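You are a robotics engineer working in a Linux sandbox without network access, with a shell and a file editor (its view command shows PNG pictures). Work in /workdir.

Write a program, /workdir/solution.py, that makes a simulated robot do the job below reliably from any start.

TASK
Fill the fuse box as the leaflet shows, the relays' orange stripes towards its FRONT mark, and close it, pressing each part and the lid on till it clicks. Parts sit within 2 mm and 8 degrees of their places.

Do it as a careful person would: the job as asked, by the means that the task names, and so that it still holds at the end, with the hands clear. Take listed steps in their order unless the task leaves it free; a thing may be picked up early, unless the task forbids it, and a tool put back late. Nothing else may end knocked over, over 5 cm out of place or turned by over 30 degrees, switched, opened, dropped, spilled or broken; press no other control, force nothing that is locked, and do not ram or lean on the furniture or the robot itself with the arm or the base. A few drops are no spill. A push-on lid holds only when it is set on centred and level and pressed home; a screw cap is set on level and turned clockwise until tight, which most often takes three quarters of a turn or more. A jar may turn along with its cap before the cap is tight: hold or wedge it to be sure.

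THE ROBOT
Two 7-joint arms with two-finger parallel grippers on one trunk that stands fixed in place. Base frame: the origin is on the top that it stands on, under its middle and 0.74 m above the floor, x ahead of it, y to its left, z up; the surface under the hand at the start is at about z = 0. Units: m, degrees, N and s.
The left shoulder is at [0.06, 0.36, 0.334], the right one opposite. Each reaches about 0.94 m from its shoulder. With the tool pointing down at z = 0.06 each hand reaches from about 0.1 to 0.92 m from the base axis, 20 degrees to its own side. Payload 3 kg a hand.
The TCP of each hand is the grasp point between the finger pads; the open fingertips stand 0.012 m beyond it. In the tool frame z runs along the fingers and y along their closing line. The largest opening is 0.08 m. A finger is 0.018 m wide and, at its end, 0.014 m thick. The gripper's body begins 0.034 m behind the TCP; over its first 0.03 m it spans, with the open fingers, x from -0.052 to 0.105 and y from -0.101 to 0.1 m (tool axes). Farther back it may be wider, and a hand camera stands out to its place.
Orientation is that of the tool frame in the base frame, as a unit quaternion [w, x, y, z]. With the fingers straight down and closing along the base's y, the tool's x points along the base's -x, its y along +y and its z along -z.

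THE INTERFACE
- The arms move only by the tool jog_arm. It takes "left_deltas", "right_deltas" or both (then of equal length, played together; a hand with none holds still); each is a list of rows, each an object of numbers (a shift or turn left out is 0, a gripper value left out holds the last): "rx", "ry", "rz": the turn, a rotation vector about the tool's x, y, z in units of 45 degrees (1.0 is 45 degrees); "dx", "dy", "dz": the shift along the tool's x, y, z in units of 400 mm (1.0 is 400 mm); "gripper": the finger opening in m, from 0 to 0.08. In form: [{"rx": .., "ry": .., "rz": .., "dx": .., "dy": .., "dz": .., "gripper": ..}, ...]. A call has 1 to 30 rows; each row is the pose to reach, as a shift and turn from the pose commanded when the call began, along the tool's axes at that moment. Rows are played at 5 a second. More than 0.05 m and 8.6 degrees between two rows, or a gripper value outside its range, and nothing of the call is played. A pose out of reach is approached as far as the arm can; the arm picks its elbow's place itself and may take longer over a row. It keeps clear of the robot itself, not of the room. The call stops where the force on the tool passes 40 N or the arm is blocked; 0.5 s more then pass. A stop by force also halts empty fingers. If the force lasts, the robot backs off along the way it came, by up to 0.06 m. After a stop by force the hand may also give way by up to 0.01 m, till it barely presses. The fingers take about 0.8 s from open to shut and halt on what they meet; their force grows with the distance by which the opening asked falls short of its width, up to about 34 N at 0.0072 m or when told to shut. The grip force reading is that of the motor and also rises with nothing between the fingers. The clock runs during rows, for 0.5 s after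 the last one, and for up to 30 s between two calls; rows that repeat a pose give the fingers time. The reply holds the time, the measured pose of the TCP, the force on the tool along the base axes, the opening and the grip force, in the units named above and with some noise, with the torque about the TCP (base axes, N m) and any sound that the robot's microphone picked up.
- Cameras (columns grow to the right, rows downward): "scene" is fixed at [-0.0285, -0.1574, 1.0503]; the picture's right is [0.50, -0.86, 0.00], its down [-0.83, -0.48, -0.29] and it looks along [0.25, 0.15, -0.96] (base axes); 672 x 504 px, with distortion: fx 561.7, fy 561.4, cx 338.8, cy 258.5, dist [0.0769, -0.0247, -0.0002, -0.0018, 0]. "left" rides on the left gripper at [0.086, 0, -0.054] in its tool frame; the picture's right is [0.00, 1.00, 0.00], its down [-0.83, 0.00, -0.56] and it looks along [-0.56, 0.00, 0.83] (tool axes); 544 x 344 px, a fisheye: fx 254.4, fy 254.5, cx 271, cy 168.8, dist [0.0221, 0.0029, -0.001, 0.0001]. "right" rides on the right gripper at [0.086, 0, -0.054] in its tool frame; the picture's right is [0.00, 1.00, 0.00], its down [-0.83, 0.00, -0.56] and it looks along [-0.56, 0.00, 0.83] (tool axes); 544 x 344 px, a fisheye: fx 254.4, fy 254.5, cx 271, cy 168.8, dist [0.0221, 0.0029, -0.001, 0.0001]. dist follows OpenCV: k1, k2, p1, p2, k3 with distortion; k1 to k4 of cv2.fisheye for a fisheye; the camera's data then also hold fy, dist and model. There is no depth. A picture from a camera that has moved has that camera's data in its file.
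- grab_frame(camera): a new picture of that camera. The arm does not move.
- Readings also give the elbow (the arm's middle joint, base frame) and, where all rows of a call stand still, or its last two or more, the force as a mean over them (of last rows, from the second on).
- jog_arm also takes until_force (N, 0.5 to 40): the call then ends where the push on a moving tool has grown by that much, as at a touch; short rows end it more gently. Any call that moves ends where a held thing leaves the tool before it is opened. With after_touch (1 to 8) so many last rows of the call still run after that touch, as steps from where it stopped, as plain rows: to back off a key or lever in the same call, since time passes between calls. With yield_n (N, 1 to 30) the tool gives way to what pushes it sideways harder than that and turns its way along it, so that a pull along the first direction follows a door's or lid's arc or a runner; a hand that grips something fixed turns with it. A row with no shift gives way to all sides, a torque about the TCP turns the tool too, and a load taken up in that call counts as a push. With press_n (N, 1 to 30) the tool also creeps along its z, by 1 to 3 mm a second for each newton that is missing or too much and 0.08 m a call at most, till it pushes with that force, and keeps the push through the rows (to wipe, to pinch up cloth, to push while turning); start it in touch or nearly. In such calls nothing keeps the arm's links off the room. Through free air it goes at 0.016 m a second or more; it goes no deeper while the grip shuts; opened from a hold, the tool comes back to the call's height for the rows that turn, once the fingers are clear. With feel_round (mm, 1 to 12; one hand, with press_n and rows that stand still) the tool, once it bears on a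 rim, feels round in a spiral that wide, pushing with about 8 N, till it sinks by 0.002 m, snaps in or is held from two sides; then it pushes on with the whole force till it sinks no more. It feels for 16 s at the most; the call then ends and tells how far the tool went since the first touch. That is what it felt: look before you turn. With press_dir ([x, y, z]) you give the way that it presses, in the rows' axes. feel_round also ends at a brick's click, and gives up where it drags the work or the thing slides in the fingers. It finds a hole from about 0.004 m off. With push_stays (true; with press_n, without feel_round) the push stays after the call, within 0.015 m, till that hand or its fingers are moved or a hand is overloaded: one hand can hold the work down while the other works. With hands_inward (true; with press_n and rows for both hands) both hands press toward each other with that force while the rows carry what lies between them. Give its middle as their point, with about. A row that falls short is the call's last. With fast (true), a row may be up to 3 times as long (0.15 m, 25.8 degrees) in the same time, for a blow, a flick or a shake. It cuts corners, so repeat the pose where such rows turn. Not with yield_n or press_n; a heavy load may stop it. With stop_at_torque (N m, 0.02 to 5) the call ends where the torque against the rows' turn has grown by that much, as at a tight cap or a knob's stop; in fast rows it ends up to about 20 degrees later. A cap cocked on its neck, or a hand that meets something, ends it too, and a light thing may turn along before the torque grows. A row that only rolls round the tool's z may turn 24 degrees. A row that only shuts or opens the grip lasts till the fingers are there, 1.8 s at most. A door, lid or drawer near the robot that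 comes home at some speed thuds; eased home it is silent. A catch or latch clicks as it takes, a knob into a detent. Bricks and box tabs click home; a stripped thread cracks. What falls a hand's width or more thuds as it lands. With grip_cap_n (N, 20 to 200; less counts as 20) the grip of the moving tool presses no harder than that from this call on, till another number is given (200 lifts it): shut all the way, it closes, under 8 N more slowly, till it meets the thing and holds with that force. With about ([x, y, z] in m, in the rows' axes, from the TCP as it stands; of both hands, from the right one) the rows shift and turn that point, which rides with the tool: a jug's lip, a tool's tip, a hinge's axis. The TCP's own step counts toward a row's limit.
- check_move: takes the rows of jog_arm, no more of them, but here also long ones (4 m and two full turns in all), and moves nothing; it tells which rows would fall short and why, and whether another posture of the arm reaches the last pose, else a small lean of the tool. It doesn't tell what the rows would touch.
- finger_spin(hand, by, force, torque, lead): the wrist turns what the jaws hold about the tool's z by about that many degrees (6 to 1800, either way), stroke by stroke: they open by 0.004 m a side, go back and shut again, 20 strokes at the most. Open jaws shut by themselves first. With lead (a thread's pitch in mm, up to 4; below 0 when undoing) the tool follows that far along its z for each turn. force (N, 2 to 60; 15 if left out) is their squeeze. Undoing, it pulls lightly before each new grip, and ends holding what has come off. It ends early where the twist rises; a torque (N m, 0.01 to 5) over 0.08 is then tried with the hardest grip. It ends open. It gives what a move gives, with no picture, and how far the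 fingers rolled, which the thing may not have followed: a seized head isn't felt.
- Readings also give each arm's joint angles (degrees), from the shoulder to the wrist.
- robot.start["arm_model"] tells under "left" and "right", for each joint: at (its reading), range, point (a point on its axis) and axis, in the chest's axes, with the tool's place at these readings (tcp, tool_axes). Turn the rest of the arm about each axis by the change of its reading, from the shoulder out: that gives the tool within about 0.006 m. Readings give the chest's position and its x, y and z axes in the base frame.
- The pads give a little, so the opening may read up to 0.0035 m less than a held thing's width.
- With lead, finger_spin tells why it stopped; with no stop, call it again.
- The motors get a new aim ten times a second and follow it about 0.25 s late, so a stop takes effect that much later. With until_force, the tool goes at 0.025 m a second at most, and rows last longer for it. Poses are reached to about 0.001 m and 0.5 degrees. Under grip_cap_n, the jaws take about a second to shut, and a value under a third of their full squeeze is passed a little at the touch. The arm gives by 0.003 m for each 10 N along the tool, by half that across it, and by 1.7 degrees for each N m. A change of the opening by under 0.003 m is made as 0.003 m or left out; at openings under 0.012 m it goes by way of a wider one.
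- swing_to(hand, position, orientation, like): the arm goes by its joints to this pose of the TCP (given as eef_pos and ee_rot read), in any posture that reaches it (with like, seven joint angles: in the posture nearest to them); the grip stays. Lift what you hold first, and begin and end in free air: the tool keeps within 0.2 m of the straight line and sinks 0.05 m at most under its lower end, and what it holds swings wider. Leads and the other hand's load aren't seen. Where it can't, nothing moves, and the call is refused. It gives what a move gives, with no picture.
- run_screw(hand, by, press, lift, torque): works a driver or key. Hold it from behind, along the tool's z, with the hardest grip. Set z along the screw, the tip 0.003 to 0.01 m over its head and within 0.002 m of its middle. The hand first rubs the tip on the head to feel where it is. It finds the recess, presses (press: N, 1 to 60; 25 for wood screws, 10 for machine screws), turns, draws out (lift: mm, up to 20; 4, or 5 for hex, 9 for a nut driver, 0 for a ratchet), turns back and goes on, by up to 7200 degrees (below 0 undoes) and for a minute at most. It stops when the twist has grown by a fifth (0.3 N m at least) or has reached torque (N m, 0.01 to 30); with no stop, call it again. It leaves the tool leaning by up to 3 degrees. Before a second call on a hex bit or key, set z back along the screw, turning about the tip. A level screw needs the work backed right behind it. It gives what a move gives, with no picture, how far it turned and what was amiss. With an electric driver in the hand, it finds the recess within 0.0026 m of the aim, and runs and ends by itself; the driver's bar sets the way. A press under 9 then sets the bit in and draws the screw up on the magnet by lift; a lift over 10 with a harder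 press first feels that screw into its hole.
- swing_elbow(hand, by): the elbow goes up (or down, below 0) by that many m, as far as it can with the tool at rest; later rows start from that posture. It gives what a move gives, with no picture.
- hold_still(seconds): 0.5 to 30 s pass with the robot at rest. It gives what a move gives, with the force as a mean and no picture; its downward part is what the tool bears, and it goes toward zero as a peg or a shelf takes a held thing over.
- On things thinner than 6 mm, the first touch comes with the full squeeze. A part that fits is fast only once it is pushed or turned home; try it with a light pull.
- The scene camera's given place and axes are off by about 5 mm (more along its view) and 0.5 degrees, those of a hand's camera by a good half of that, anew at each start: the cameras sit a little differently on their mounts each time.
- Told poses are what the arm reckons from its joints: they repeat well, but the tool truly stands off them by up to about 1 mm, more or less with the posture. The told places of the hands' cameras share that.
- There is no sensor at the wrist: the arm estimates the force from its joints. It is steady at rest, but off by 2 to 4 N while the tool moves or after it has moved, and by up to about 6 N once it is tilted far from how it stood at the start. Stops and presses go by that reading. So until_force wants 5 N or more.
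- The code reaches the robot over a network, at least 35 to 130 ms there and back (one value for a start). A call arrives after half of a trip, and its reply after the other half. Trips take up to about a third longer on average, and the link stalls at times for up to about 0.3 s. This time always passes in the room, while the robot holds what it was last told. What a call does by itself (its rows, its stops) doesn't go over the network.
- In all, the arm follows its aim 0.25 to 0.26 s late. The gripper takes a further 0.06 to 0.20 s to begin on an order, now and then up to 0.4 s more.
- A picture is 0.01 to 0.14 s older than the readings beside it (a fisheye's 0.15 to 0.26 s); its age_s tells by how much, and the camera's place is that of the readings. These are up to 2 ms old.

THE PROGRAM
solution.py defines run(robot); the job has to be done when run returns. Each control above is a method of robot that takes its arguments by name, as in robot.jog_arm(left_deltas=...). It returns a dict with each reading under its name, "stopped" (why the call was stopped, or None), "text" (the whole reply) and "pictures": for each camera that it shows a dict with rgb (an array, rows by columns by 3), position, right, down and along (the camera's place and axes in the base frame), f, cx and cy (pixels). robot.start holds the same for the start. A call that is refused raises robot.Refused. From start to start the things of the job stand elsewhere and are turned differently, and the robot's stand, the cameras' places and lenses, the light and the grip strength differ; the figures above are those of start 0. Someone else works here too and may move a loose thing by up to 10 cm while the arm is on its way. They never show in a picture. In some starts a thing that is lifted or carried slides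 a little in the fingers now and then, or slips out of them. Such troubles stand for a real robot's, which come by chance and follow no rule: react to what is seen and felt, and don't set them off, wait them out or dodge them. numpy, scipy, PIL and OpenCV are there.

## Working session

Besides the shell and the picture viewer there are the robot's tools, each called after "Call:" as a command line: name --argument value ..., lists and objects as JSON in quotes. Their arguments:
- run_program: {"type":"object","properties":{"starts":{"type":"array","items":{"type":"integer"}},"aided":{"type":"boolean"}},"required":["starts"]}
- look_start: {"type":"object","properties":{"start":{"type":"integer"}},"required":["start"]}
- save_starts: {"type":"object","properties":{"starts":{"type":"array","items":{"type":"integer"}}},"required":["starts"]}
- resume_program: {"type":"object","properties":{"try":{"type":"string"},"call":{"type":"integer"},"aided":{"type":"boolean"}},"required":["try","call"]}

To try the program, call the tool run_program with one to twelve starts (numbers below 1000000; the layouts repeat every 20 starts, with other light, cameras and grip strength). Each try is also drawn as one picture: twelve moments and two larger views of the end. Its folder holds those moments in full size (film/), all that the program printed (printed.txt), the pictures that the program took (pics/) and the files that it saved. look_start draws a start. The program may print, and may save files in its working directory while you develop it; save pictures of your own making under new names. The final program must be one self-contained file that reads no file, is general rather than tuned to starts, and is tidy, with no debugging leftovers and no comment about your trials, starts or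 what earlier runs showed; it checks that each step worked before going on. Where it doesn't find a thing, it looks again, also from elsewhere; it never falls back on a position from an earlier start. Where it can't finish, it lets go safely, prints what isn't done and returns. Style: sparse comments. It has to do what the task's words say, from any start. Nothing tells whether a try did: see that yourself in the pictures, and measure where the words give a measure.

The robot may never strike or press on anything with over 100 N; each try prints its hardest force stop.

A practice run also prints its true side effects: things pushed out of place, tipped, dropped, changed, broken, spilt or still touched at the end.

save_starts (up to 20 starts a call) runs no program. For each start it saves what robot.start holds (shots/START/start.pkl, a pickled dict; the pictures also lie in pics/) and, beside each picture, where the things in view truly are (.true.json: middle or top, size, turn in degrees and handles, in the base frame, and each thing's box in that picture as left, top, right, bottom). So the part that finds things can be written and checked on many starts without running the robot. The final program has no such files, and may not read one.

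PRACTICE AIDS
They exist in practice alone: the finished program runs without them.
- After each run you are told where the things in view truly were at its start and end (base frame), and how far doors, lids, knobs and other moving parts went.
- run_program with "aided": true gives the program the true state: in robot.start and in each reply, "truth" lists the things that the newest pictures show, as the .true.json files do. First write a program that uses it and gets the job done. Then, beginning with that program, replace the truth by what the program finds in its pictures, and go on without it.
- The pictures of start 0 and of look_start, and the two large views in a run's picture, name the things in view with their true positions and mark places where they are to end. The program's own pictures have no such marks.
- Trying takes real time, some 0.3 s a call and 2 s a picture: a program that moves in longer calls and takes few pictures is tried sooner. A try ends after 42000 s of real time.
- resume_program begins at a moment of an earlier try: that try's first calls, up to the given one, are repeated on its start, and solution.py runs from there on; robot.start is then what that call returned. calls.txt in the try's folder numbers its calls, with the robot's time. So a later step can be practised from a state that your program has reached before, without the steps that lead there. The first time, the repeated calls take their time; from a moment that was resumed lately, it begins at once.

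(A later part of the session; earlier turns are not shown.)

```bash
cd /workdir && cat src/h_job.py dev/hook.py dev/load.py dev/resume.py dev/state.py dev/edit.py dev/plantest.py dev/lg.sh build.sh
```

```text
# ---------------------------------------------------------------- handling the parts

def squared(kind, held, width):
    """A part's pose in the tool's frame once the pads have centred and aligned it."""
    across = held.R[:, np.abs(held.R[1]).argmax()]
    R = Rotation.align_vectors([Y * np.sign(across[1])], [across])[0].as_matrix() @ held.R
    middle = -Z * (kind.height if width == kind.height else kind.size[2]) / 2
    return Pose((held @ middle) * (1, 0, 1) - R @ middle, R)


def turned_to(kind, pose, R):
    """The pose with its body's middle in the same place, but in another attitude."""
    return Pose(pose @ kind.body.pose.p - R @ kind.body.pose.p, R)


class Job(Stock):
    def __init__(self, robot):
        super().__init__(robot)
        self.load = None

    def hold(self, arm, part, pose, width):
        self.load, part.pose = (arm, part, squared(part.kind, arm.pose.inv @ pose, width)), None
        arm.look()

    def sight_in(self, arm, part, tool, opening):
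        """Come to stand over a grasp, looking at the part from above and from the side."""
        back = max(45, CRUISE - 4 + TIP - tool.p[2])
        looks = [tool @ Pose((shift, 0, -back)) for shift in (-55, -35, 25, 0)]
        self.travel(arm, looks[np.argmax(self.strain(arm, looks, opening) < 3)], grip=opening)
        views = [arm.look()]
        arm.move(tool @ Pose(-Z * back))
        arm.move(tool @ Pose(-Z * 32))
        return views + [arm.look()]

    def approach(self, part, plan):
        """Measure the part from over it; gives its pose and the tool's."""
        arm, pose, opening = plan.arm, self.kit @ part.pose, plan.grasp.opening(plan.gap) * bool(plan.gap)
        self.take_turn(arm)
        views = self.sight_in(arm, part, pose @ plan.grasp.tool, opening)
        sights = self.sights(views, part)
        fine = self.measure(part, pose, sights)
        pose = turned_to(part.kind, fine, turn(Z, turn_of(fine.R @ pose.R.T)[2]) @ pose.R)
        tool = pose @ plan.grasp.tool
        if pose.R[2, 2] > 0.95:
            pose = part.right_way_round(pose, sights)
        part.pose = self.kit.inv @ pose
        return pose, tool

    def close_on(self, arm, part, tool, width):
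        arm.move(tool @ Pose(-Z * 16))
        if arm.touch(tool, 6) and arm.pose.gap(tool)[0] > 2:
            arm.move(tool @ Pose(-Z * 30))
            raise Setback(f"the fingers met something beside the {part.name}")
        arm.grip(0)
        if not -3.6 < arm.opening - width < 1.2:
            arm.grip(width + 8)
            arm.move(tool @ Pose(-Z * 30))
            raise Setback(f"the fingers did not close on the {part.name}")

    def pick(self, part, plan):
        arm = plan.arm
        pose, tool = self.approach(part, plan)
        self.close_on(arm, part, tool, plan.grasp.width)
        self.hold(arm, part, pose, plan.grasp.width)
        print("held", self.load[2].p, turn_of(self.load[2].R @ plan.grasp.tool.R))
        arm.move(arm.aim + 18 * Z, 6)

    def carry(self, pose):
        """Bring the held part to a pose."""
        arm, part, held = self.load
        self.travel(arm, pose @ held.inv, part.solids(held))
        if arm.opening < 2:
            raise Slipped(f"the {part.name} slipped out of the fingers")

    def let_go(self, pose):
        arm, part, _ = self.load
        eased = Pose(arm.pose.p, arm.aim.R)
        opening = max(arm.opening + 7, 13)
        arm.play([eased] * 2 + [eased + rise * Z for rise in (0, 4, 11, 18, 18)], [None] * 2 + [opening] * 5)
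        self.load, part.pose = None, self.kit.inv @ pose

    def set_down(self, goal):
        arm, part, held = self.load
        self.carry(self.kit @ goal + 12 * Z)
        arm.touch(self.kit @ goal @ held.inv + -2 * Z)
        self.let_go(self.kit @ goal)

    def drag(self, part, plan):
        arm, shift = plan.arm, self.kit.R @ (plan.goal.p - part.pose.p)
        _, tool = self.approach(part, plan)
        arm.move(tool + 6 * Z)
        arm.touch(tool + -3 * Z)
        arm.press([tool] * 3 + arm.line(tool + shift, 2, tool), 7)
        arm.move(arm.aim + 20 * Z)
        part.pose = plan.goal
        self.search(part)

    def hand_over(self, plan):
        giver, part, held = self.load
        taker, opening = self.other(giver), plan.taking.opening(4)
        tool = plan.meeting @ plan.grasp.tool
        self.travel(giver, tool @ Pose(-100 * Z), part.solids(held))
        self.travel(taker, plan.meeting @ plan.taking.tool @ Pose(-140 * Z), grip=opening)
        giver.move(tool)
        pose, views = giver.pose @ held, []
        for offset in ((-55, 0, -50), (0, 0, -32)):
            taker.move(pose @ plan.taking.tool @ Pose(offset))
            views.append(taker.look())
        hand = [solid.placed(giver.pose, "grey") for solid in fingers(giver.opening) + PALM]
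        sights = self.sights(views, part, hand)
        fine = self.measure(part, pose, sights)
        pose = fine if pose.gap(fine)[1] > 4 else turned_to(part.kind, fine, pose.R)
        self.close_on(taker, part, pose @ plan.taking.tool, plan.taking.width)
        giver.grip(plan.grasp.opening(3))
        self.hold(taker, part, part.right_way_round(pose, sights), plan.taking.width)
        giver.move(giver.aim @ Pose(-15 * Z), 8)
        giver.move(giver.aim @ Pose(-110 * Z))
        self.take_turn(taker)

    def line_up(self):
        """Bring the held part over its socket; gives its goal and the kit as this hand sees it from there."""
        arm, part, held = self.load
        strain, goal = self.socket_option(part, arm, Grasp(held.inv, arm.opening + 1))
        if strain > 3:
            raise Setback(f"the {part.name} does not go in the way it is held")
        self.carry(self.kit @ goal + (part.depth + 6) * Z)
        view, things = arm.look(), self.obstacles()
        hiding = things + part.solids(view.tool @ held)[:1 if part.kind is LID else 3]
        kit, count = fit_labels(view, self.kit, hiding)
        sight = Sight(view, things)
        seen = view.tool.inv @ part.snap(view.tool @ held, [sight], (0.4, 0.4, 0.4, 1, 1, 1))
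        print("insert", part.name, arm.side, "labels", count, view.sees(self.kit @ LABELS, hiding).sum(), kit.p - self.kit.p, turn_of(kit.R @ self.kit.R.T), "seen", seen.p - held.p, turn_of(seen.R @ held.R.T), "q%.2f" % part.quality(view.tool @ seen, [sight]))
        if count == 0 and view.sees(self.kit @ LABELS, hiding).sum() > 5:
            raise Setback("the box is not where it was")
        if count > 5:
            self.follow(kit)
        return goal, kit

    def insert(self):
        """Set the held part into its socket, let go, and press it home with the fingertips."""
        arm, part, held = self.load
        goal, kit = self.line_up()
        home = kit @ goal @ held.inv
        arm.move(home + (part.depth + 2) * Z)
        clicks, log = self.link.clicks, []

        def over(pose, tag):
            log.append("%s%.1f%s" % (tag, (arm.pose.p - pose.p)[2], "*" * (self.link.clicks - clicks)))
            return (arm.pose.p - pose.p)[2]

        arm.press([home] * int(part.depth / 2.5 + 2), 7)
        if part.kind is LID:
            for radius in (1.2, 1.8, 2.4, 3):
                if over(home, "l") < 2.5:
                    break
                arm.wiggle(home, 6, radius, 0.5)
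        stuck = over(home, "a") - 1
        arm.press([home] * 6, 20)
        if over(home, "b") > max(stuck, 2):
            arm.wiggle(home, 14, 1.6)
            arm.press([home] * 4, 21)
        left = max(0, over(home, "w"))
        self.let_go(self.kit @ goal + left * Z)
        top = Pose(kit @ goal.p + TIP * Z, arm.aim.R)
        arm.grip(0)
        arm.move(top + (left + 2) * Z)
        arm.press([top] * 3, 10)
        over(top, "f")
        arm.press([top] * 6, 28)
        for radius in (0, 1.2, 2):
            if over(top, "t") < 1 and self.link.clicks > clicks:
                break
            if radius:
                arm.wiggle(top, 20, radius)
            arm.shove(top, 35)
        left = over(top, "e")
        part.home = self.link.clicks > clicks and left < 1.2
        part.pose = goal if part.home else goal + (left + 0.7) * Z
        print("RESULT", part.name, arm.side, *log, "HOME" if part.home else "FAILED")
        arm.move(top + 18 * Z)
        if not part.home:
            raise Setback(f"the {part.name} did not click home")

    def plan(self, part, now, later):
        plan = self.plan_aside(part, now, later) or self.plan_drag(part, now)
        if not plan:
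            raise Setback(f"no way to take the {part.name}")
        return plan

    def advance(self, part, plan):
        print("PLAN", part.name, plan.action, plan.arm.side, "%.1f" % plan.cost)
        part.tried.append((plan.arm, plan.grasp))
        if plan.action == "drag":
            return self.drag(part, plan)
        self.pick(part, plan)
        if plan.action == "aside":
            return self.set_down(plan.goal)
        if plan.action == "pass":
            self.hand_over(plan)
        self.insert()

    def come_clear(self):
        """Draw back after a setback and put down what is held."""
        for arm in self.arms:
            arm.aim = arm.pose
            if arm.pose.gap(arm.home)[0] > 10:
                with suppress(Setback):
                    arm.move(arm.aim @ Pose(-30 * Z), 8)
        if self.load:
            arm, part, held = self.load
            goals = [goal for goal, _ in self.free_poses(part, self.kit.inv @ arm.pose @ held, self.obstacles())]
            strain = self.strain(arm, [self.kit @ goal @ held.inv + 10 * Z for goal in goals], 40)
            self.set_down(goals[strain.round(1).argmin()])

    def persist(self, part, step):
        """Repeat a step for a part until it reports success, recovering from setbacks."""
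        trouble = None if part.pose else "unseen"
        for _ in range(8):
            try:
                if trouble:
                    self.come_clear()
                    self.check_box()
                    self.search(part)
                    trouble = None
                if step(part):
                    return
            except Setback as setback:
                trouble = setback
                if isinstance(setback, Slipped) and self.load:
                    arm, _, held = self.load
                    self.load, part.pose = None, self.kit.inv @ arm.pose @ held
                print("SETBACK", setback, show=True)
        raise Setback(f"the {part.name} could not be fitted ({trouble})")

    def make_room(self, part):
        """Move a lying part that could not be taken once the box fills up."""
        filled, now = [FILLED_BOX.placed(self.kit)], self.obstacles(but=part)
        later = self.obstacles(but=part, gone=self.parts[:self.parts.index(part)]) + filled
        if part.pose.R[2, 2] > 0.95 or self.plan_fitting(part, part.pose, later) or self.plan_aside(part, later, later):
            return True
        self.advance(part, self.plan(part, now, now + filled))

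    def fit(self, part):
        if not part.home:
            solids = self.obstacles(but=part)
            self.advance(part, self.plan_fitting(part, part.pose, solids) or self.plan(part, solids, solids))
        return part.home

    def withdraw(self):
        for arm in sorted(self.arms, key=lambda arm: arm.pose.p[2]):
            self.travel(arm, arm.home)


def run(robot):
    job = Job(robot)
    try:
        job.register()
        job.survey()
        for part in job.parts:
            job.persist(part, job.make_room)
        for part in job.parts:
            job.persist(part, job.fit)
    except Setback as setback:
        print(f"Stopped: {setback}. Not fitted:", ", ".join(part.name for part in job.parts if not part.home), show=True)
        with suppress(Setback):
            job.come_clear()
    with suppress(Setback):
        job.withdraw()


import pickle, time, traceback, builtins
_LOGF = []
def print(*a, show=False, **k):
    if not _LOGF: _LOGF.append(open('log.txt', 'w'))
    builtins.print(*a, file=_LOGF[0], flush=True)
    if show: builtins.print(*a)
np.set_printoptions(precision=2, suppress=True, linewidth=200)
LOG = dict(views=[], notes=[])
_call, _look = Link.call, Arm.look
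TRUTH = {}
NCALL = [0]
def call(self, name, **kw):
    try:
        r = _call(self, name, **kw)
    except Setback as e:
        NCALL[0] += 1; print('  REFUSED', e); raise
    NCALL[0] += 1
    if name == 'grab_frame': TRUTH['last'] = r.get('truth')
    elif name == 'check_move':
        if 'short' in r['text']: print('  check', r['text'][:130])
    else:
        hs = [h for h in ('left', 'right') if h + '_deltas' in kw or kw.get('hand') == h]
        for h in hs:
            P = told_pose(r, h)
            heard = [l for l in r['text'].split('\n') if l.startswith('heard')]
            print('  %d %.0fs %s %s%s p%s r%s F%s w%.1f J%s %s %s' % (NCALL[0], r['time_s'], h[0], name[:3], len(kw.get(h + '_deltas', ())), P.p.round(1), turn_of(P.R @ DOWN.T).round(1),
                  np.round(r[h + '_wrist_force']).astype(int), r[h + '_gripper_width'] * 1e3, np.round(r[h + '_joint angles']).astype(int), (r['stopped'] or '')[:110], heard or ''))
    return r
def look(self):
    v = _look(self)
    v.index = len(LOG['views'])
    LOG['views'].append(dict(side=self.side, tool=(v.tool.p, v.tool.R), bias=self.bias.copy(), mount=(self.mount.p, self.mount.R), opening=v.opening, truth=TRUTH['last'], call=NCALL[0]))
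    print('  %d view %d' % (NCALL[0], v.index))
    return v
Link.call, Arm.look = call, look
_register = Bench.register
def register(self):
    LOG['job'] = None
    _register(self)
    LOG['kit'] = (self.kit.p, self.kit.R)
    LOG['arms'] = {a.side: (a.bias, a.mount.p, a.mount.R) for a in self.arms}
    LOG['first'] = len(LOG['views'])
    print('kit', self.kit.p, turn_of(self.kit.R), [(a.bias, a.mount.p, turn_of((CAMERA.inv @ a.mount).R)) for a in self.arms])
Bench.register = register
def _pk(P): return P and (P.p, P.R)
def checkpoint(job, tag):
    LOG.setdefault('states', []).append(dict(tag=tag, call=NCALL[0], kit=_pk(job.kit), room=_pk(job.room[0].pose @ ROOM[0].pose.inv), start=START[0],
        parts=[(_pk(p.pose), p.home) for p in job.parts], arms=[(a.bias.copy(), _pk(a.mount), _pk(a.aim)) for a in job.arms],
        load=job.load and (job.arms.index(job.load[0]), job.parts.index(job.load[1]), _pk(job.load[2]))))
    print('CHECK', len(LOG['states']) - 1, tag, 'call', NCALL[0])
    pickle.dump(LOG, open('log.pkl', 'wb'))
START = [None]
_init = Job.__init__
def init(self, robot):
    S = globals().get('STATE')
    if not S:
        START[0] = {k: v for k, v in robot.start.items() if k not in ('pictures', 'truth')}
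        return _init(self, robot)
    class R: start = S['start']
    START[0] = S['start']; NCALL[0] = S['call']
    _init(self, R); self.link.robot = robot
    self.link.reading = robot.start if 'left_eef_pos' in robot.start else robot.hold_still(seconds=0.5)
    self.kit = Pose(*S['kit']); self.room = [s.placed(Pose(*S['room'])) for s in ROOM]
    for p, (P, h) in zip(self.parts, S['parts']): p.pose, p.home = P and Pose(*P), h
< truncated lines 337-361 >
...r/src/*.py')): exec(compile(open(_f).read(), _f, 'exec'))
def load(run, final=True):
    d = '/workdir/runs/' + run
    L = pickle.load(open(d + '/log.pkl', 'rb'))
    fs = [f for f in sorted(glob.glob(d + '/pics/*.png'), key=lambda f: int(os.path.basename(f).split('_')[0])) if not os.path.basename(f).startswith('000') and 'scene' not in f]
    vs = []
    for f, e in zip(fs, L['views']):
        j = json.load(open(f[:-4] + '.json')); j['rgb'] = cv2.imread(f)[..., ::-1].copy()
        tool, mount = Pose(*e['tool']), Pose(*e['mount'])
        if final and 'arms' in L:
            b, mp, mR = L['arms'][e['side']]
            tool, mount = tool + (b - e['bias']), Pose(mp, mR)
        v = View(j, tool, mount, e['opening']); v.side = e['side']; v.truth = e['truth']; v.file = f; v.index = len(vs); v.entry = e
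        vs.append(v)
    return L, vs
def tile(ims, cols):
    h = max(i.shape[0] for i in ims); w = max(i.shape[1] for i in ims)
    ims = [np.pad(i, ((0, h - i.shape[0] + 2), (0, w - i.shape[1] + 2), (0, 0))) for i in ims]
    ims += [ims[0] * 0] * (-len(ims) % cols)
    return np.vstack([np.hstack(ims[i:i + cols]) for i in range(0, len(ims), cols)])
def save(im, name='/workdir/v.png'): cv2.imwrite(name, np.clip(im, 0, 255).astype(np.uint8)[..., ::-1])
def crop(v, P, half=24, sc=5, solids=(), dots=()):
    """Perspective crop about a 3D point, half = mm."""
    d = P - v.pose.p; dist = norm(d); a = d / dist
    r = np.cross(v.pose.R[:, 1], a); r /= norm(r); dn = np.cross(a, r)
    n = int(2 * half * sc); g = (np.arange(n) - (n - 1) / 2) / sc
    pts = P + g[None, :, None] * r + g[:, None, None] * dn
    px = v.project(pts).astype(np.float32)
    im = cv2.remap(np.ascontiguousarray(v.rgb), px[..., 0], px[..., 1], cv2.INTER_CUBIC)
    def to(Q):
        q = Q - v.pose.p; q = q * (dist / (q @ a))[..., None]
        return np.stack([q @ r, q @ dn], -1) * sc + (n - 1) / 2
    for s in solids:
        e = s.pose.inv @ v.pose.p
        for ax in range(3):
            b, c = (ax + 1) % 3, (ax + 2) % 3
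            for sb in (-1, 1):
                for sc_ in (-1, 1):
                    if e[b] * sb > s.half[b] or e[c] * sc_ > s.half[c]:
                        u = np.zeros((2, 3)); u[:, b] = sb; u[:, c] = sc_; u[:, ax] = (-1, 1)
                        q = (to(s.pose @ (u * s.half)) * 16).round().astype(int)
                        cv2.line(im, tuple(q[0].tolist()), tuple(q[1].tolist()), (255, 0, 255), 1, cv2.LINE_AA, 4)
    for Q in dots: cv2.circle(im, tuple(to(Q).round().astype(int).tolist()), 3, (0, 255, 255), -1)
    return im
def closest(vs, P, n):
    return sorted([v for v in vs if v.sees(P[None]).all()], key=lambda v: norm(v.pose.p - P))[:n]
def job_at(run, index):
    L = pickle.load(open('/workdir/runs/%s/log.pkl' % run, 'rb')); S = L['states'][index]
    class R: start = S['start']; Refused = Exception
    j = Job(R); j.kit = Pose(*S['kit']); j.box = Pose(*S.get('box', S['kit'])); j.room = [s.placed(Pose(*S['room'])) for s in ROOM]
    for p, (P, h) in zip(j.parts, S['parts']): p.pose, p.home = P and Pose(*P), h
    for a, (b, m, aim) in zip(j.arms, S['arms']): a.bias, a.mount, a.aim = b, Pose(*m), Pose(*aim)
    if S['load']: j.load = (j.arms[S['load'][0]], j.parts[S['load'][1]], Pose(*S['load'][2]))
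    return j
def inserts(run):
    L = open('/workdir/runs/%s/log.txt' % run).read().split('\n')
    return [int([l for l in L[:i] if ' view ' in l][-1].split()[-1]) for i, l in enumerate(L) if l.startswith('insert')]
# resume.py RUN INDEX : writes dev/state.py
import pickle, sys, base64
L = pickle.load(open('/workdir/runs/%s/log.pkl' % sys.argv[1], 'rb'))
S = L['states'][int(sys.argv[2])]
open('/workdir/dev/state.py', 'w').write('\n\nimport pickle, base64\nSTATE = pickle.loads(base64.b64decode(%r))\n' % base64.b64encode(pickle.dumps(S)))
print(S['tag'], 'call', S['call'])


import pickle, base64
STATE = pickle.loads(base64.b64decode(b'gASV2xcAAAAAAAB9lCiMA3RhZ5SMCWhhbmRfb3ZlcpSMBGNhbGyUS3eMA2tpdJSMFm51bXB5Ll9jb3JlLm11bHRpYXJyYXmUjAxfcmVjb25zdHJ1Y3SUk5SMBW51bXB5lIwHbmRhcnJheZSTlEsAhZRDAWKUh5RSlChLAUsDhZRoCIwFZHR5cGWUk5SMAmY4lImIh5RSlChLA4wBPJROTk5K/////0r/////SwB0lGKJQxjpxMhSzBlzQAB5TLfM103AAAAAAAAAAACUdJRiaAdoCksAhZRoDIeUUpQoSwFLA0sDhpRoFIlDSGyC9iH//+8/tNhhq0PNTT8AAAAAAAAAALTYYatDzU2/bIL2If//7z8AAAAAAAAAAAAAAAAAAAAAAAAAAAAAAAD////////vP5R0lGKGlIwEcm9vbZRoB2gKSwCFlGgMh5RSlChLAUsDhZRoFIlDGJ8C2fRX93JAFIuLqMnkTcAAAAAAAAAAAJR0lGJoB2gKSwCFlGgMh5RSlChLAUsDSwOGlGgUiUNIU4U/TP7/7z/P3TQi6t9UPwAAAAAAAAAAz900IurfVL9ThT9M/v/vPwAAAAAAAAAAAAAAAAAAAAAAAAAAAAAAAP///////+8/lHSUYoaUjAVzdGFydJR9lCiMB3N0b3BwZWSUTowEdGV4dJRYvQIAAHRpbWVfczogMC4wCmxlZnRfZWVmX3BvczogWzAuNTUxMywgMC4wOTcxLCAwLjI5NTddCmxlZnRfZWVfcm90OiBbMC4wLCAwLjAsIDEuMCwgMC4wXQpsZWZ0X3dyaXN0X2ZvcmNlOiBbMC4wLCAwLjAsIDAuMF0KbGVmdF93cmlzdF90b3JxdWU6IFswLjAsIDAuMCwgMC4wXQpsZWZ0X2dyaXBwZXJfd2lkdGg6IDAuMDgKbGVmdF9maW5nZXJfZm9yY2U6IDAuMQpsZWZ0X2pvaW50IGFuZ2xlczogWzIxLjgsIDMuNywgNi41LCAxMTkuNSwgLTAuNSwgNTYuNywgMjguNV0KbGVmdF9lbGJvdzogWzAuMTUxLCAwLjMxMjksIDAuNjQ0XQpyaWdodF9lZWZfcG9zOiBbMC40MjQsIC0wLjM0NSwgMC4zMTQzXQpyaWdodF9lZV9yb3Q6IFswLjAsIDAuMCwgMS4wLCAwLjBdCnJpZ2h0X3dyaXN0X2ZvcmNlOiBbMC4wLCAwLjAsIDAuMF0KcmlnaHRfd3Jpc3RfdG9ycXVlOiBbMC4wLCAwLjAsIDAuMF0KcmlnaHRfZ3JpcHBlcl93aWR0aDogMC4wOApyaWdodF9maW5nZXJfZm9yY2U6IDAuMApyaWdodF9qb2ludCBhbmdsZXM6IFsxLjQsIC0zMS43LCAwLjksIDE1Mi40LCAwLjYsIDU5LjQsIDEuOF0KcmlnaHRfZWxib3c6IFstMC4wMzYsIC0wLjM2MTIsIDAuNjQ2MV0KY2hlc3QgcG9zaXRpb246IFswLjAwMDEsIC0wLjAsIDAuMzM0XQpjaGVzdCBheGVzOiBbWzEuMCwgMC4wMDA0LCAwLjBdLCBbLTAuMDAwNCwgMS4wLCAwLjBdLCBbMC4wLCAwLjAsIDEuMF1dlIwGdGltZV9zlEcAAAAAAAAAAIwMbGVmdF9lZWZfcG9zlF2UKEc/4aQ/5ckdFUc/uNuLrHEMs0c/0uy/sVtXP2WMC2xlZnRfZWVfcm90lF2UKEcAAAAAAAAAAEcAAAAAAAAAAEc/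8AAAAAAAAEcAAAAAAAAAAGWMEGxlZnRfd3Jpc3RfZm9yY2WUXZQoRwAAAAAAAAAARwAAAAAAAAAARwAAAAAAAAAAZYwRbGVmdF93cmlzdF90b3JxdWWUXZQoRwAAAAAAAAAARwAAAAAAAAAARwAAAAAAAAAAZYwSbGVmdF9ncmlwcGVyX3dpZHRolEc/tHrhR64Ue4wRbGVmdF9maW5nZXJfZm9yY2WURz+5mZmZmZmajBFsZWZ0X2pvaW50IGFuZ2xlc5RdlChHQDXMzMzMzM1HQA2ZmZmZmZpHQBoAAAAAAABHQF3gAAAAAABHv+AAAAAAAABHQExZmZmZmZpHQDyAAAAAAABljApsZWZ0X2VsYm93lF2UKEc/w1P3ztkWh0c/1AaNuLrHEUc/5Jul41P3z2WMDXJpZ2h0X2VlZl9wb3OUXZQoRz/bItDlYEGJR7/WFHrhR64URz/UHX2/SH/MZYwMcmlnaHRfZWVfcm90lF2UKEcAAAAAAAAAAEcAAAAAAAAAAEc/8AAAAAAAAEcAAAAAAAAAAGWMEXJpZ2h0X3dyaXN0X2ZvcmNllF2UKEcAAAAAAAAAAEcAAAAAAAAAAEcAAAAAAAAAAGWMEnJpZ2h0X3dyaXN0X3RvcnF1ZZRdlChHAAAAAAAAAABHAAAAAAAAAABHAAAAAAAAAABljBNyaWdodF9ncmlwcGVyX3dpZHRolEc/tHrhR64Ue4wScmlnaHRfZmluZ2VyX2ZvcmNllEcAAAAAAAAAAIwScmlnaHRfam9pbnQgYW5nbGVzlF2UKEc/9mZmZmZmZkfAP7MzMzMzM0c/7MzMzMzMzUdAYwzMzMzMzUc/4zMzMzMzM0dATbMzMzMzM0c//MzMzMzMzWWMC3JpZ2h0X2VsYm93lF2UKEe/om6XjU/fO0e/1x3mmtQsPUc/5KzZ6D5CW2WMDmNoZXN0IHBvc2l0aW9ulF2UKEc/Gjbi6xxDLUeAAAAAAAAAAEc/1WBBiTdLx2WMCmNoZXN0IGF4ZXOUXZQoXZQoRz/wAAAAAAAARz86NuLrHEMtRwAAAAAAAAAAZV2UKEe/Ojbi6xxDLUc/8AAAAAAAAEcAAAAAAAAAAGVdlChHAAAAAAAAAABHAAAAAAAAAABHP/AAAAAAAABlZYwJYXJtX21vZGVslH2UKIwEbGVmdJR9lCiMAmF0lF2UKEdANco9cKPXCkdADdcKPXCj10dAGeuFHrhR7EdAXeHrhR64Uke/3hR64UeuFEdATFmZmZmZmkdAPIAAAAAAAGWMBXJhbmdllF2UKF2UKEfAZIAAAAAAAEdAZIAAAAAAAGVdlChHwFjAAAAAAABHQFjAAAAAAABlXZQoR8BkgAAAAAAAR0BkgAAAAAAAZV2UKEdAGAAAAAAAAEdAZcAAAAAAAGVdlChHwGSAAAAAAABHQGSAAAAAAABlXZQoR8BAgAAAAAAAR0BmYAAAAAAAZV2UKEfAaiAAAAAAAEdAXcAAAAAAAGVljAVwb2ludJRdlChdlChHP664UeuFHrhHP9cKPXCj1wpHAAAAAAAAAABlXZQoRz+uuFHrhR64Rz/XCj1wo9cKRwAAAAAAAAAAZV2UKEc/tD/lyR0U5Ec/1o24uscQy0c/1C+De0ojOmVdlChHP8NnoPkJa7pHP9QOvt+kP+ZHP9PXCj1wo9dlXZQoRz/eVGCqZML4Rz/BysCDEm6YRz/FkWhysCDFZV2UKEc/3lRgqmTC+Ec/wcrAgxJumEc/xZFocrAgxWVdlChHP+GkP+XJHRVHP7jOcDr7fpFHP6+KCQLeANJlZYwEYXhpc5RdlChdlChHAAAAAAAAAABHAAAAAAAAAABHv/AAAAAAAABlXZQoRz/XwBo24uscRz/ttxdY4hllRwAAAAAAAAAAZV2UKEe/rvnbItDlYEc/mMfigkC3gEe/7+7L+xW1dGVdlChHP95KjBVMmF9HP+wwVTJhfBxHv33mmtQsPJ9lXZQoR7/ng3tKIznBRz/Zj8UEgW8ARz/hitq59Vm0ZV2UKEc/3owVTJhfB0c/7B5Pdl/Yrke/QGJN0vGp/GVdlChHv0OpKjBVMmFHP019v0h/y5JHP/AAAAAAAABlZYwGc2xpZGVzlF2UKImJiYmJiYlljAN0Y3CUXZQoRz/hpD/lyR0VRz+4x+KCQLeAR7+jqSowVTJhZYwJdG9vbF9heGVzlF2UKF2UKEe/8AAAAAAAAEc/Kjbi6xxDLUe/Q6kqMFUyYWVdlChHPyo24uscQy1HP/AAAAAAAABHv019v0h/y5JlXZQoRz9DqSowVTJhR79Nfb9If8uSR7/wAAAAAAAAZWV1jAVyaWdodJR9lChoW12UKEc/9cKPXCj1w0fAP7hR64UeuEc/7R64UeuFH0dAYwvX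Cj1wpEc/4euFHrhR7EdATa9cKPXCj0c//UeuFHrhSGVoXV2UKF2UKEfAZIAAAAAAAEdAZIAAAAAAAGVdlChHwFjAAAAAAABHQFjAAAAAAABlXZQoR8BkgAAAAAAAR0BkgAAAAAAAZV2UKEdAGAAAAAAAAEdAZcAAAAAAAGVdlChHwGSAAAAAAABHQGSAAAAAAABlXZQoR8BAgAAAAAAAR0BmYAAAAAAAZV2UKEfAaiAAAAAAAEdAXcAAAAAAAGVlaGZdlChdlChHP664UeuFHrhHv9cKPXCj1wpHAAAAAAAAAABlXZQoRz+uuFHrhR64R7/XCj1wo9cKRwAAAAAAAAAAZV2UKEe/uylenhsImke/10ojOcDr7kc/0TQE6kqMFWVdlChHv6Jul41P3ztHv9can752yLRHP9P7FbVz6rNlXZQoRz/VhE0BOpKjR7/WR0U47zTXRz/H/Lkjopx4ZV2UKEc/1YRNATqSo0e/1kdFOO8010c/x/y5I6KceGVdlChHP9skdFOO801Hv9YZZSvTw2FHP7SVGCqZML5lZWhvXZQoXZQoRwAAAAAAAAAARwAAAAAAAAAARz/wAAAAAAAAZV2UKEe/mETQE6kqMEc/7/2K2rn1WkcAAAAAAAAAAGVdlChHv+DRtxdY4hlHv4mZmZmZmZpHP+s4HX2/SIBlXZQoR7+jGPxQSBbwRz/v+kP+XJHRR7+BNATqSowVZV2UKEc/64N7SiM5wUc/nHeaa1Cw8ke/4FBIFvAGjmVdlChHv6CJoCdSVGFHP+/752yLQ5ZHPxo24uscQy1lXZQoR78zqSowVTJhRz8aNuLrHEMtR7/wAAAAAAAAZWVoeF2UKImJiYmJiYllaHpdlChHP9skdFOO801Hv9YZZSvTw2FHv5QSBbwBo25laHxdlChdlChHv/AAAAAAAABHvzo24uscQy1HPzOpKjBVMmFlXZQoR786NuLrHEMtRz/wAAAAAAAARz8aNuLrHEMtZV2UKEe/M6kqMFUyYUc/Gjbi6xxDLUe/8AAAAAAAAGVldXV1jAVwYXJ0c5RdlChoB2gKSwCFlGgMh5RSlChLAUsDhZRoFIlDGAAAAAAAADzAAAAAAABgbUAAAAAAAIBIQJR0lGJoB2gKSwCFlGgMh5RSlChLAUsDSwOGlGgUiUNIAAAAAAAA8D8AAAAAAAAAAAAAAAAAAAAAAAAAAAAAAAAAAAAAAADwPwAAAAAAAAAAAAAAAAAAAAAAAAAAAAAAAAAAAAAAAPA/lHSUYoaUiYaUaAdoCksAhZRoDIeUUpQoSwFLA4WUaBSJQxgAAAAAAABcQAAAAAAAYG1AAAAAAACASECUdJRiaKyGlImGlGgHaApLAIWUaAyHlFKUKEsBSwOFlGgUiUMYAAAAAAAARUAAAAAAAGBtQAAAAAAAgEhAlHSUYmishpSJhpRoB2gKSwCFlGgMh5RSlChLAUsDhZRoFIlDGAAAAAAAAEVAAAAAAAAAZUAAAAAAAIBIQJR0lGJorIaUiYaUaAdoCksAhZRoDIeUUpQoSwFLA4WUaBSJQxgAAAAAAAA8wAAAAAAAAGVAAAAAAACASECUdJRiaKyGlImGlGgHaApLAIWUaAyHlFKUKEsBSwOFlGgUiUMYAAAAAAAAXEAAAAAAAABlQAAAAAAAgEhAlHSUYmishpSJhpRoB2gKSwCFlGgMh5RSlChLAUsDhZRoFIlDGAAAAAAAIGZAAAAAAADAZsAAAAAAAABBQJR0lGJorIaUiYaUaAdoCksAhZRoDIeUUpQoSwFLA4WUaBSJQxgAAAAAAMBfQAAAAAAAAGTAAAAAAAAAQUCUdJRiaKyGlImGlGgHaApLAIWUaAyHlFKUKEsBSwOFlGgUiUMYAAAAAAAgZkAAAAAAAIBswAAAAAAAAEFAlHSUYmishpSJhpRoB2gKSwCFlGgMh5RSlChLAUsDhZRoFIlDGAAAAAAAwF9AAAAAAABAb8AAAAAAAABBQJR0lGJorIaUiYaUaAdoCksAhZRoDIeUUpQoSwFLA4WUaBSJQxgAAAAAAMBfQAAAAAAAoGnAAAAAAAAAQUCUdJRiaKyGlImGlGgHaApLAIWUaAyHlFKUKEsBSwOFlGgUiUMYAAAAAAAAPMAAAAAAAEBwwAAAAAAAQEBAlHSUYmishpSJhpRoB2gKSwCFlGgMh5RSlChLAUsDhZRoFIlDGAAAAAAAADzAAAAAAAAAbMAAAAAAAEBAQJR0lGJorIaUiYaUaAdoCksAhZRoDIeUUpQoSwFLA4WUaBSJQxgAAAAAAIBHQAAAAAAAQHDAAAAAAABAQECUdJRiaKyGlImGlGgHaApLAIWUaAyHlFKUKEsBSwOFlGgUiUMYAAAAAAAAPMAAAAAAAABjwAAAAAAA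QEBAlHSUYmishpSJhpRoB2gKSwCFlGgMh5RSlChLAUsDhZRoFIlDGAAAAAAAgEdAAAAAAACAZ8AAAAAAAEBAQJR0lGJorIaUiYaUaAdoCksAhZRoDIeUUpQoSwFLA4WUaBSJQxgAAAAAAIBHQAAAAAAAAGPAAAAAAABAQECUdJRiaKyGlImGlGgHaApLAIWUaAyHlFKUKEsBSwOFlGgUiUMYAAAAAAAAPMAAAAAAAIBnwAAAAAAAQEBAlHSUYmishpSJhpROiYaUaAdoCksAhZRoDIeUUpQoSwFLA4WUaBSJQxgAAAAAAGBjQAAAAAAAAAAAAAAAAAAASkCUdJRiaKyGlImGlGWMBGFybXOUXZQoaAdoCksAhZRoDIeUUpQoSwFLA4WUaBSJQxgAAAAAAAAAAAAAAAAAAAAAwDIzMzMz4z+UdJRiaAdoCksAhZRoDIeUUpQoSwFLA4WUaBSJQxgwinZ7Ki9VQB2xY8lqTa2/KFAy+1DqSsCUdJRiaAdoCksAhZRoDIeUUpQoSwFLA0sDhpRoFIlDSN0tmWI4ECI/CcKECD1l6r8RWjQvQxfivyev16z8/+8/AMbbtnlOUj/sN0gHW7dWvx1eck5LFl0/VbVt50AX4r9dkRqdOmXqP5R0lGKGlGgHaApLAIWUaAyHlFKUKEsBSwOFlGgUiUMY9lZ2JY2WfkDjD9RdPU5jQNPggwvD5kRAlHSUYmgHaApLAIWUaAyHlFKUKEsBSwNLA4aUaBSJQ0jF/nQ7w2PsP96Nhh8GiN0/6+WZkHcGpLjejYYfBojdP8T+dDvDY+y/M6RQWQK7mTjV8+9/Rv87vPzOCDxLK0I8+v//////77+UdJRihpSHlGgHaApLAIWUaAyHlFKUKEsBSwOFlGgUiUMYAHD6FbrTtL+AHydju43fPwAAAAAAAAC9lHSUYmgHaApLAIWUaAyHlFKUKEsBSwOFlGgUiUMYZZHFggybVUDpDBreRHr2P9sr4zN6PkrAlHSUYmgHaApLAIWUaAyHlFKUKEsBSwNLA4aUaBSJQ0hgYXETAXE0PxUQwD/tauq/V2+4i/MO4r+wUtUT///vPyeC2xygy0g//hBTe3EpQr+JcA4AfPxMP7PGoanyDuK/m95+++xq6j+UdJRihpRoB2gKSwCFlGgMh5RSlChLAUsDhZRoFIlDGAAAAAAA4HpAqvHSTWKAdkAAAAAAAECAQJR0lGJoB2gKSwCFlGgMh5RSlChLAUsDSwOGlGgUiUNIAAAAAAAA8L8AAAAAAAAAAAAAAAAAAAAAAAAAAAAAAAAAAAAAAADwPwAAAAAAAAAAAAAAAAAAAAAAAAAAAAAAAAAAAAAAAPC/lHSUYoaUh5RljARsb2FklEsASxJoB2gKSwCFlGgMh5RSlChLAUsDhZRoFIlDGMpVQPd9yDDArXOymJcGtLyofPDR82QoQJR0lGJoB2gKSwCFlGgMh5RSlChLAUsDSwOGlGgUiUNIqFcvUI8Q9btwuNEEVR+VuwAAAAAAAPC/////////77/4zgg8SytCvFx8Klgh3YC8AAAAAAAAAAD5///////vP0IoMVWOBDy8lHSUYoaUh5R1Lg=='))
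def edit(p,*pairs):
    p='/workdir/'+p; s=open(p).read()
    for a,b in pairs:
        if isinstance(a,tuple):
            i=s.index(a[0]); k=s.index(a[1],i) if a[1] else len(s); s=s[:i]+b+s[k:]
        else:
            assert s.count(a)==1,(p,a,s.count(a)); s=s.replace(a,b)
    open(p,'w').write(s)
exec(open('/workdir/dev/load.py').read())
A=pickle.load(open('dev/layouts_all.pkl','rb')); A.update(pickle.load(open('dev/layouts.pkl','rb')))
class R:
    Refused=Exception
def bench(n):
    r=[k for k in A if int(k.split('start')[1])%20==n][0]
    robot=R(); robot.start=pickle.load(open('shots/%d/start.pkl'%n,'rb'))
    b=Job(robot); kit,ps=A[r]; b.kit=Pose(*kit); b.room=[s.placed(b.kit) for s in ROOM]
    for p,P in zip(b.parts,ps):
        p.pose=Pose(*P)
        if p.pose.R[2,2]<0.9:
            p.pose=laid_flat(p.kind,p.pose,[BOARD])
    b.parts[-1].pose=Pose((155,0,52))
    return b
def desc(b,p,pl):
    if not pl: return 'NONE'
    t=b.kit@p.pose@pl.grasp.tool
    s='%s %.1f %s op%d/%d gc%.2f yaw%d tilt%d tip%.1f'%(pl.action,pl.cost,pl.arm.side[0],pl.grasp.opening(pl.gap),pl.grasp.width,pl.grasp.cost,np.degrees(np.arctan2(-t.R[1,0],-t.R[0,0])),np.degrees(np.arccos(-t.R[2,2]-1e-9)),(t@np.array([[9,0,TIP],[-9,0,TIP]]))[:,2].min())
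    if pl.action in('aside','drag'): s+=' %s'%(((pl.goal@p.kind.body.pose.p)-(pl.action=='drag')*(p.pose@p.kind.body.pose.p)).round())
    if pl.taking: s+=' w%d'%pl.taking.width
    return s
if __name__=='__main__':
  for n in map(int,sys.argv[1:]):
    b=bench(n); out=[]; T=[time.time()]
    def advance(p,pl):
        if pl.action!='fit' or pl.cost>2.5: print(n,p.name[:12],desc(b,p,pl),'%.0fs'%(time.time()-T[0]))
        else: out.append('%s%.1f'%(pl.arm.side[0],pl.cost))
        p.pose=pl.goal; p.home=pl.action in('fit','pass'); T[0]=time.time()
    b.advance=advance
    for step in (b.make_room,b.fit):
        for p in b.parts:
            try:
                for _ in range(4):
                    if step(p): break
                else: print(n,p.name,'LOOPS')
            except Setback as e: print(n,'FAIL',e); p.pose=p.place; p.home=True
    print(n,' '.join(out))
#!/bin/bash
# lg.sh RUN : summary ; lg.sh RUN FROM TO : calls in that range
f=/workdir/runs/$1/log.txt
if [ -z "$2" ]; then grep -v "^  [0-9]\|^kit\|^CHECK\|^  File\|^    " $f | sed 's/array(//g; s/  */ /g; s/\[ /[/g; s/ \]/]/g' | cut -c1-190
else awk -v a=$2 -v b=$3 '/^  [0-9]+ /{n=$1} n>=a && n<=b' $f | sed 's/array(//g; s/  */ /g; s/\[ /[/g; s/ \]/]/g' | { [ -n "$4" ] && cat || sed 's/J\[[^]]*\]//'; } | cut -c1-200; fi
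#!/bin/bash
# build.sh [extra dev files...] : sources + extras + logging hook ; build.sh final : sources only
cd /workdir
if [ "$1" = final ]; then cat src/*.py > solution.py; else cat src/*.py "$@" dev/hook.py > solution.py; fi
python -c "import ast;ast.parse(open('solution.py').read())"
```

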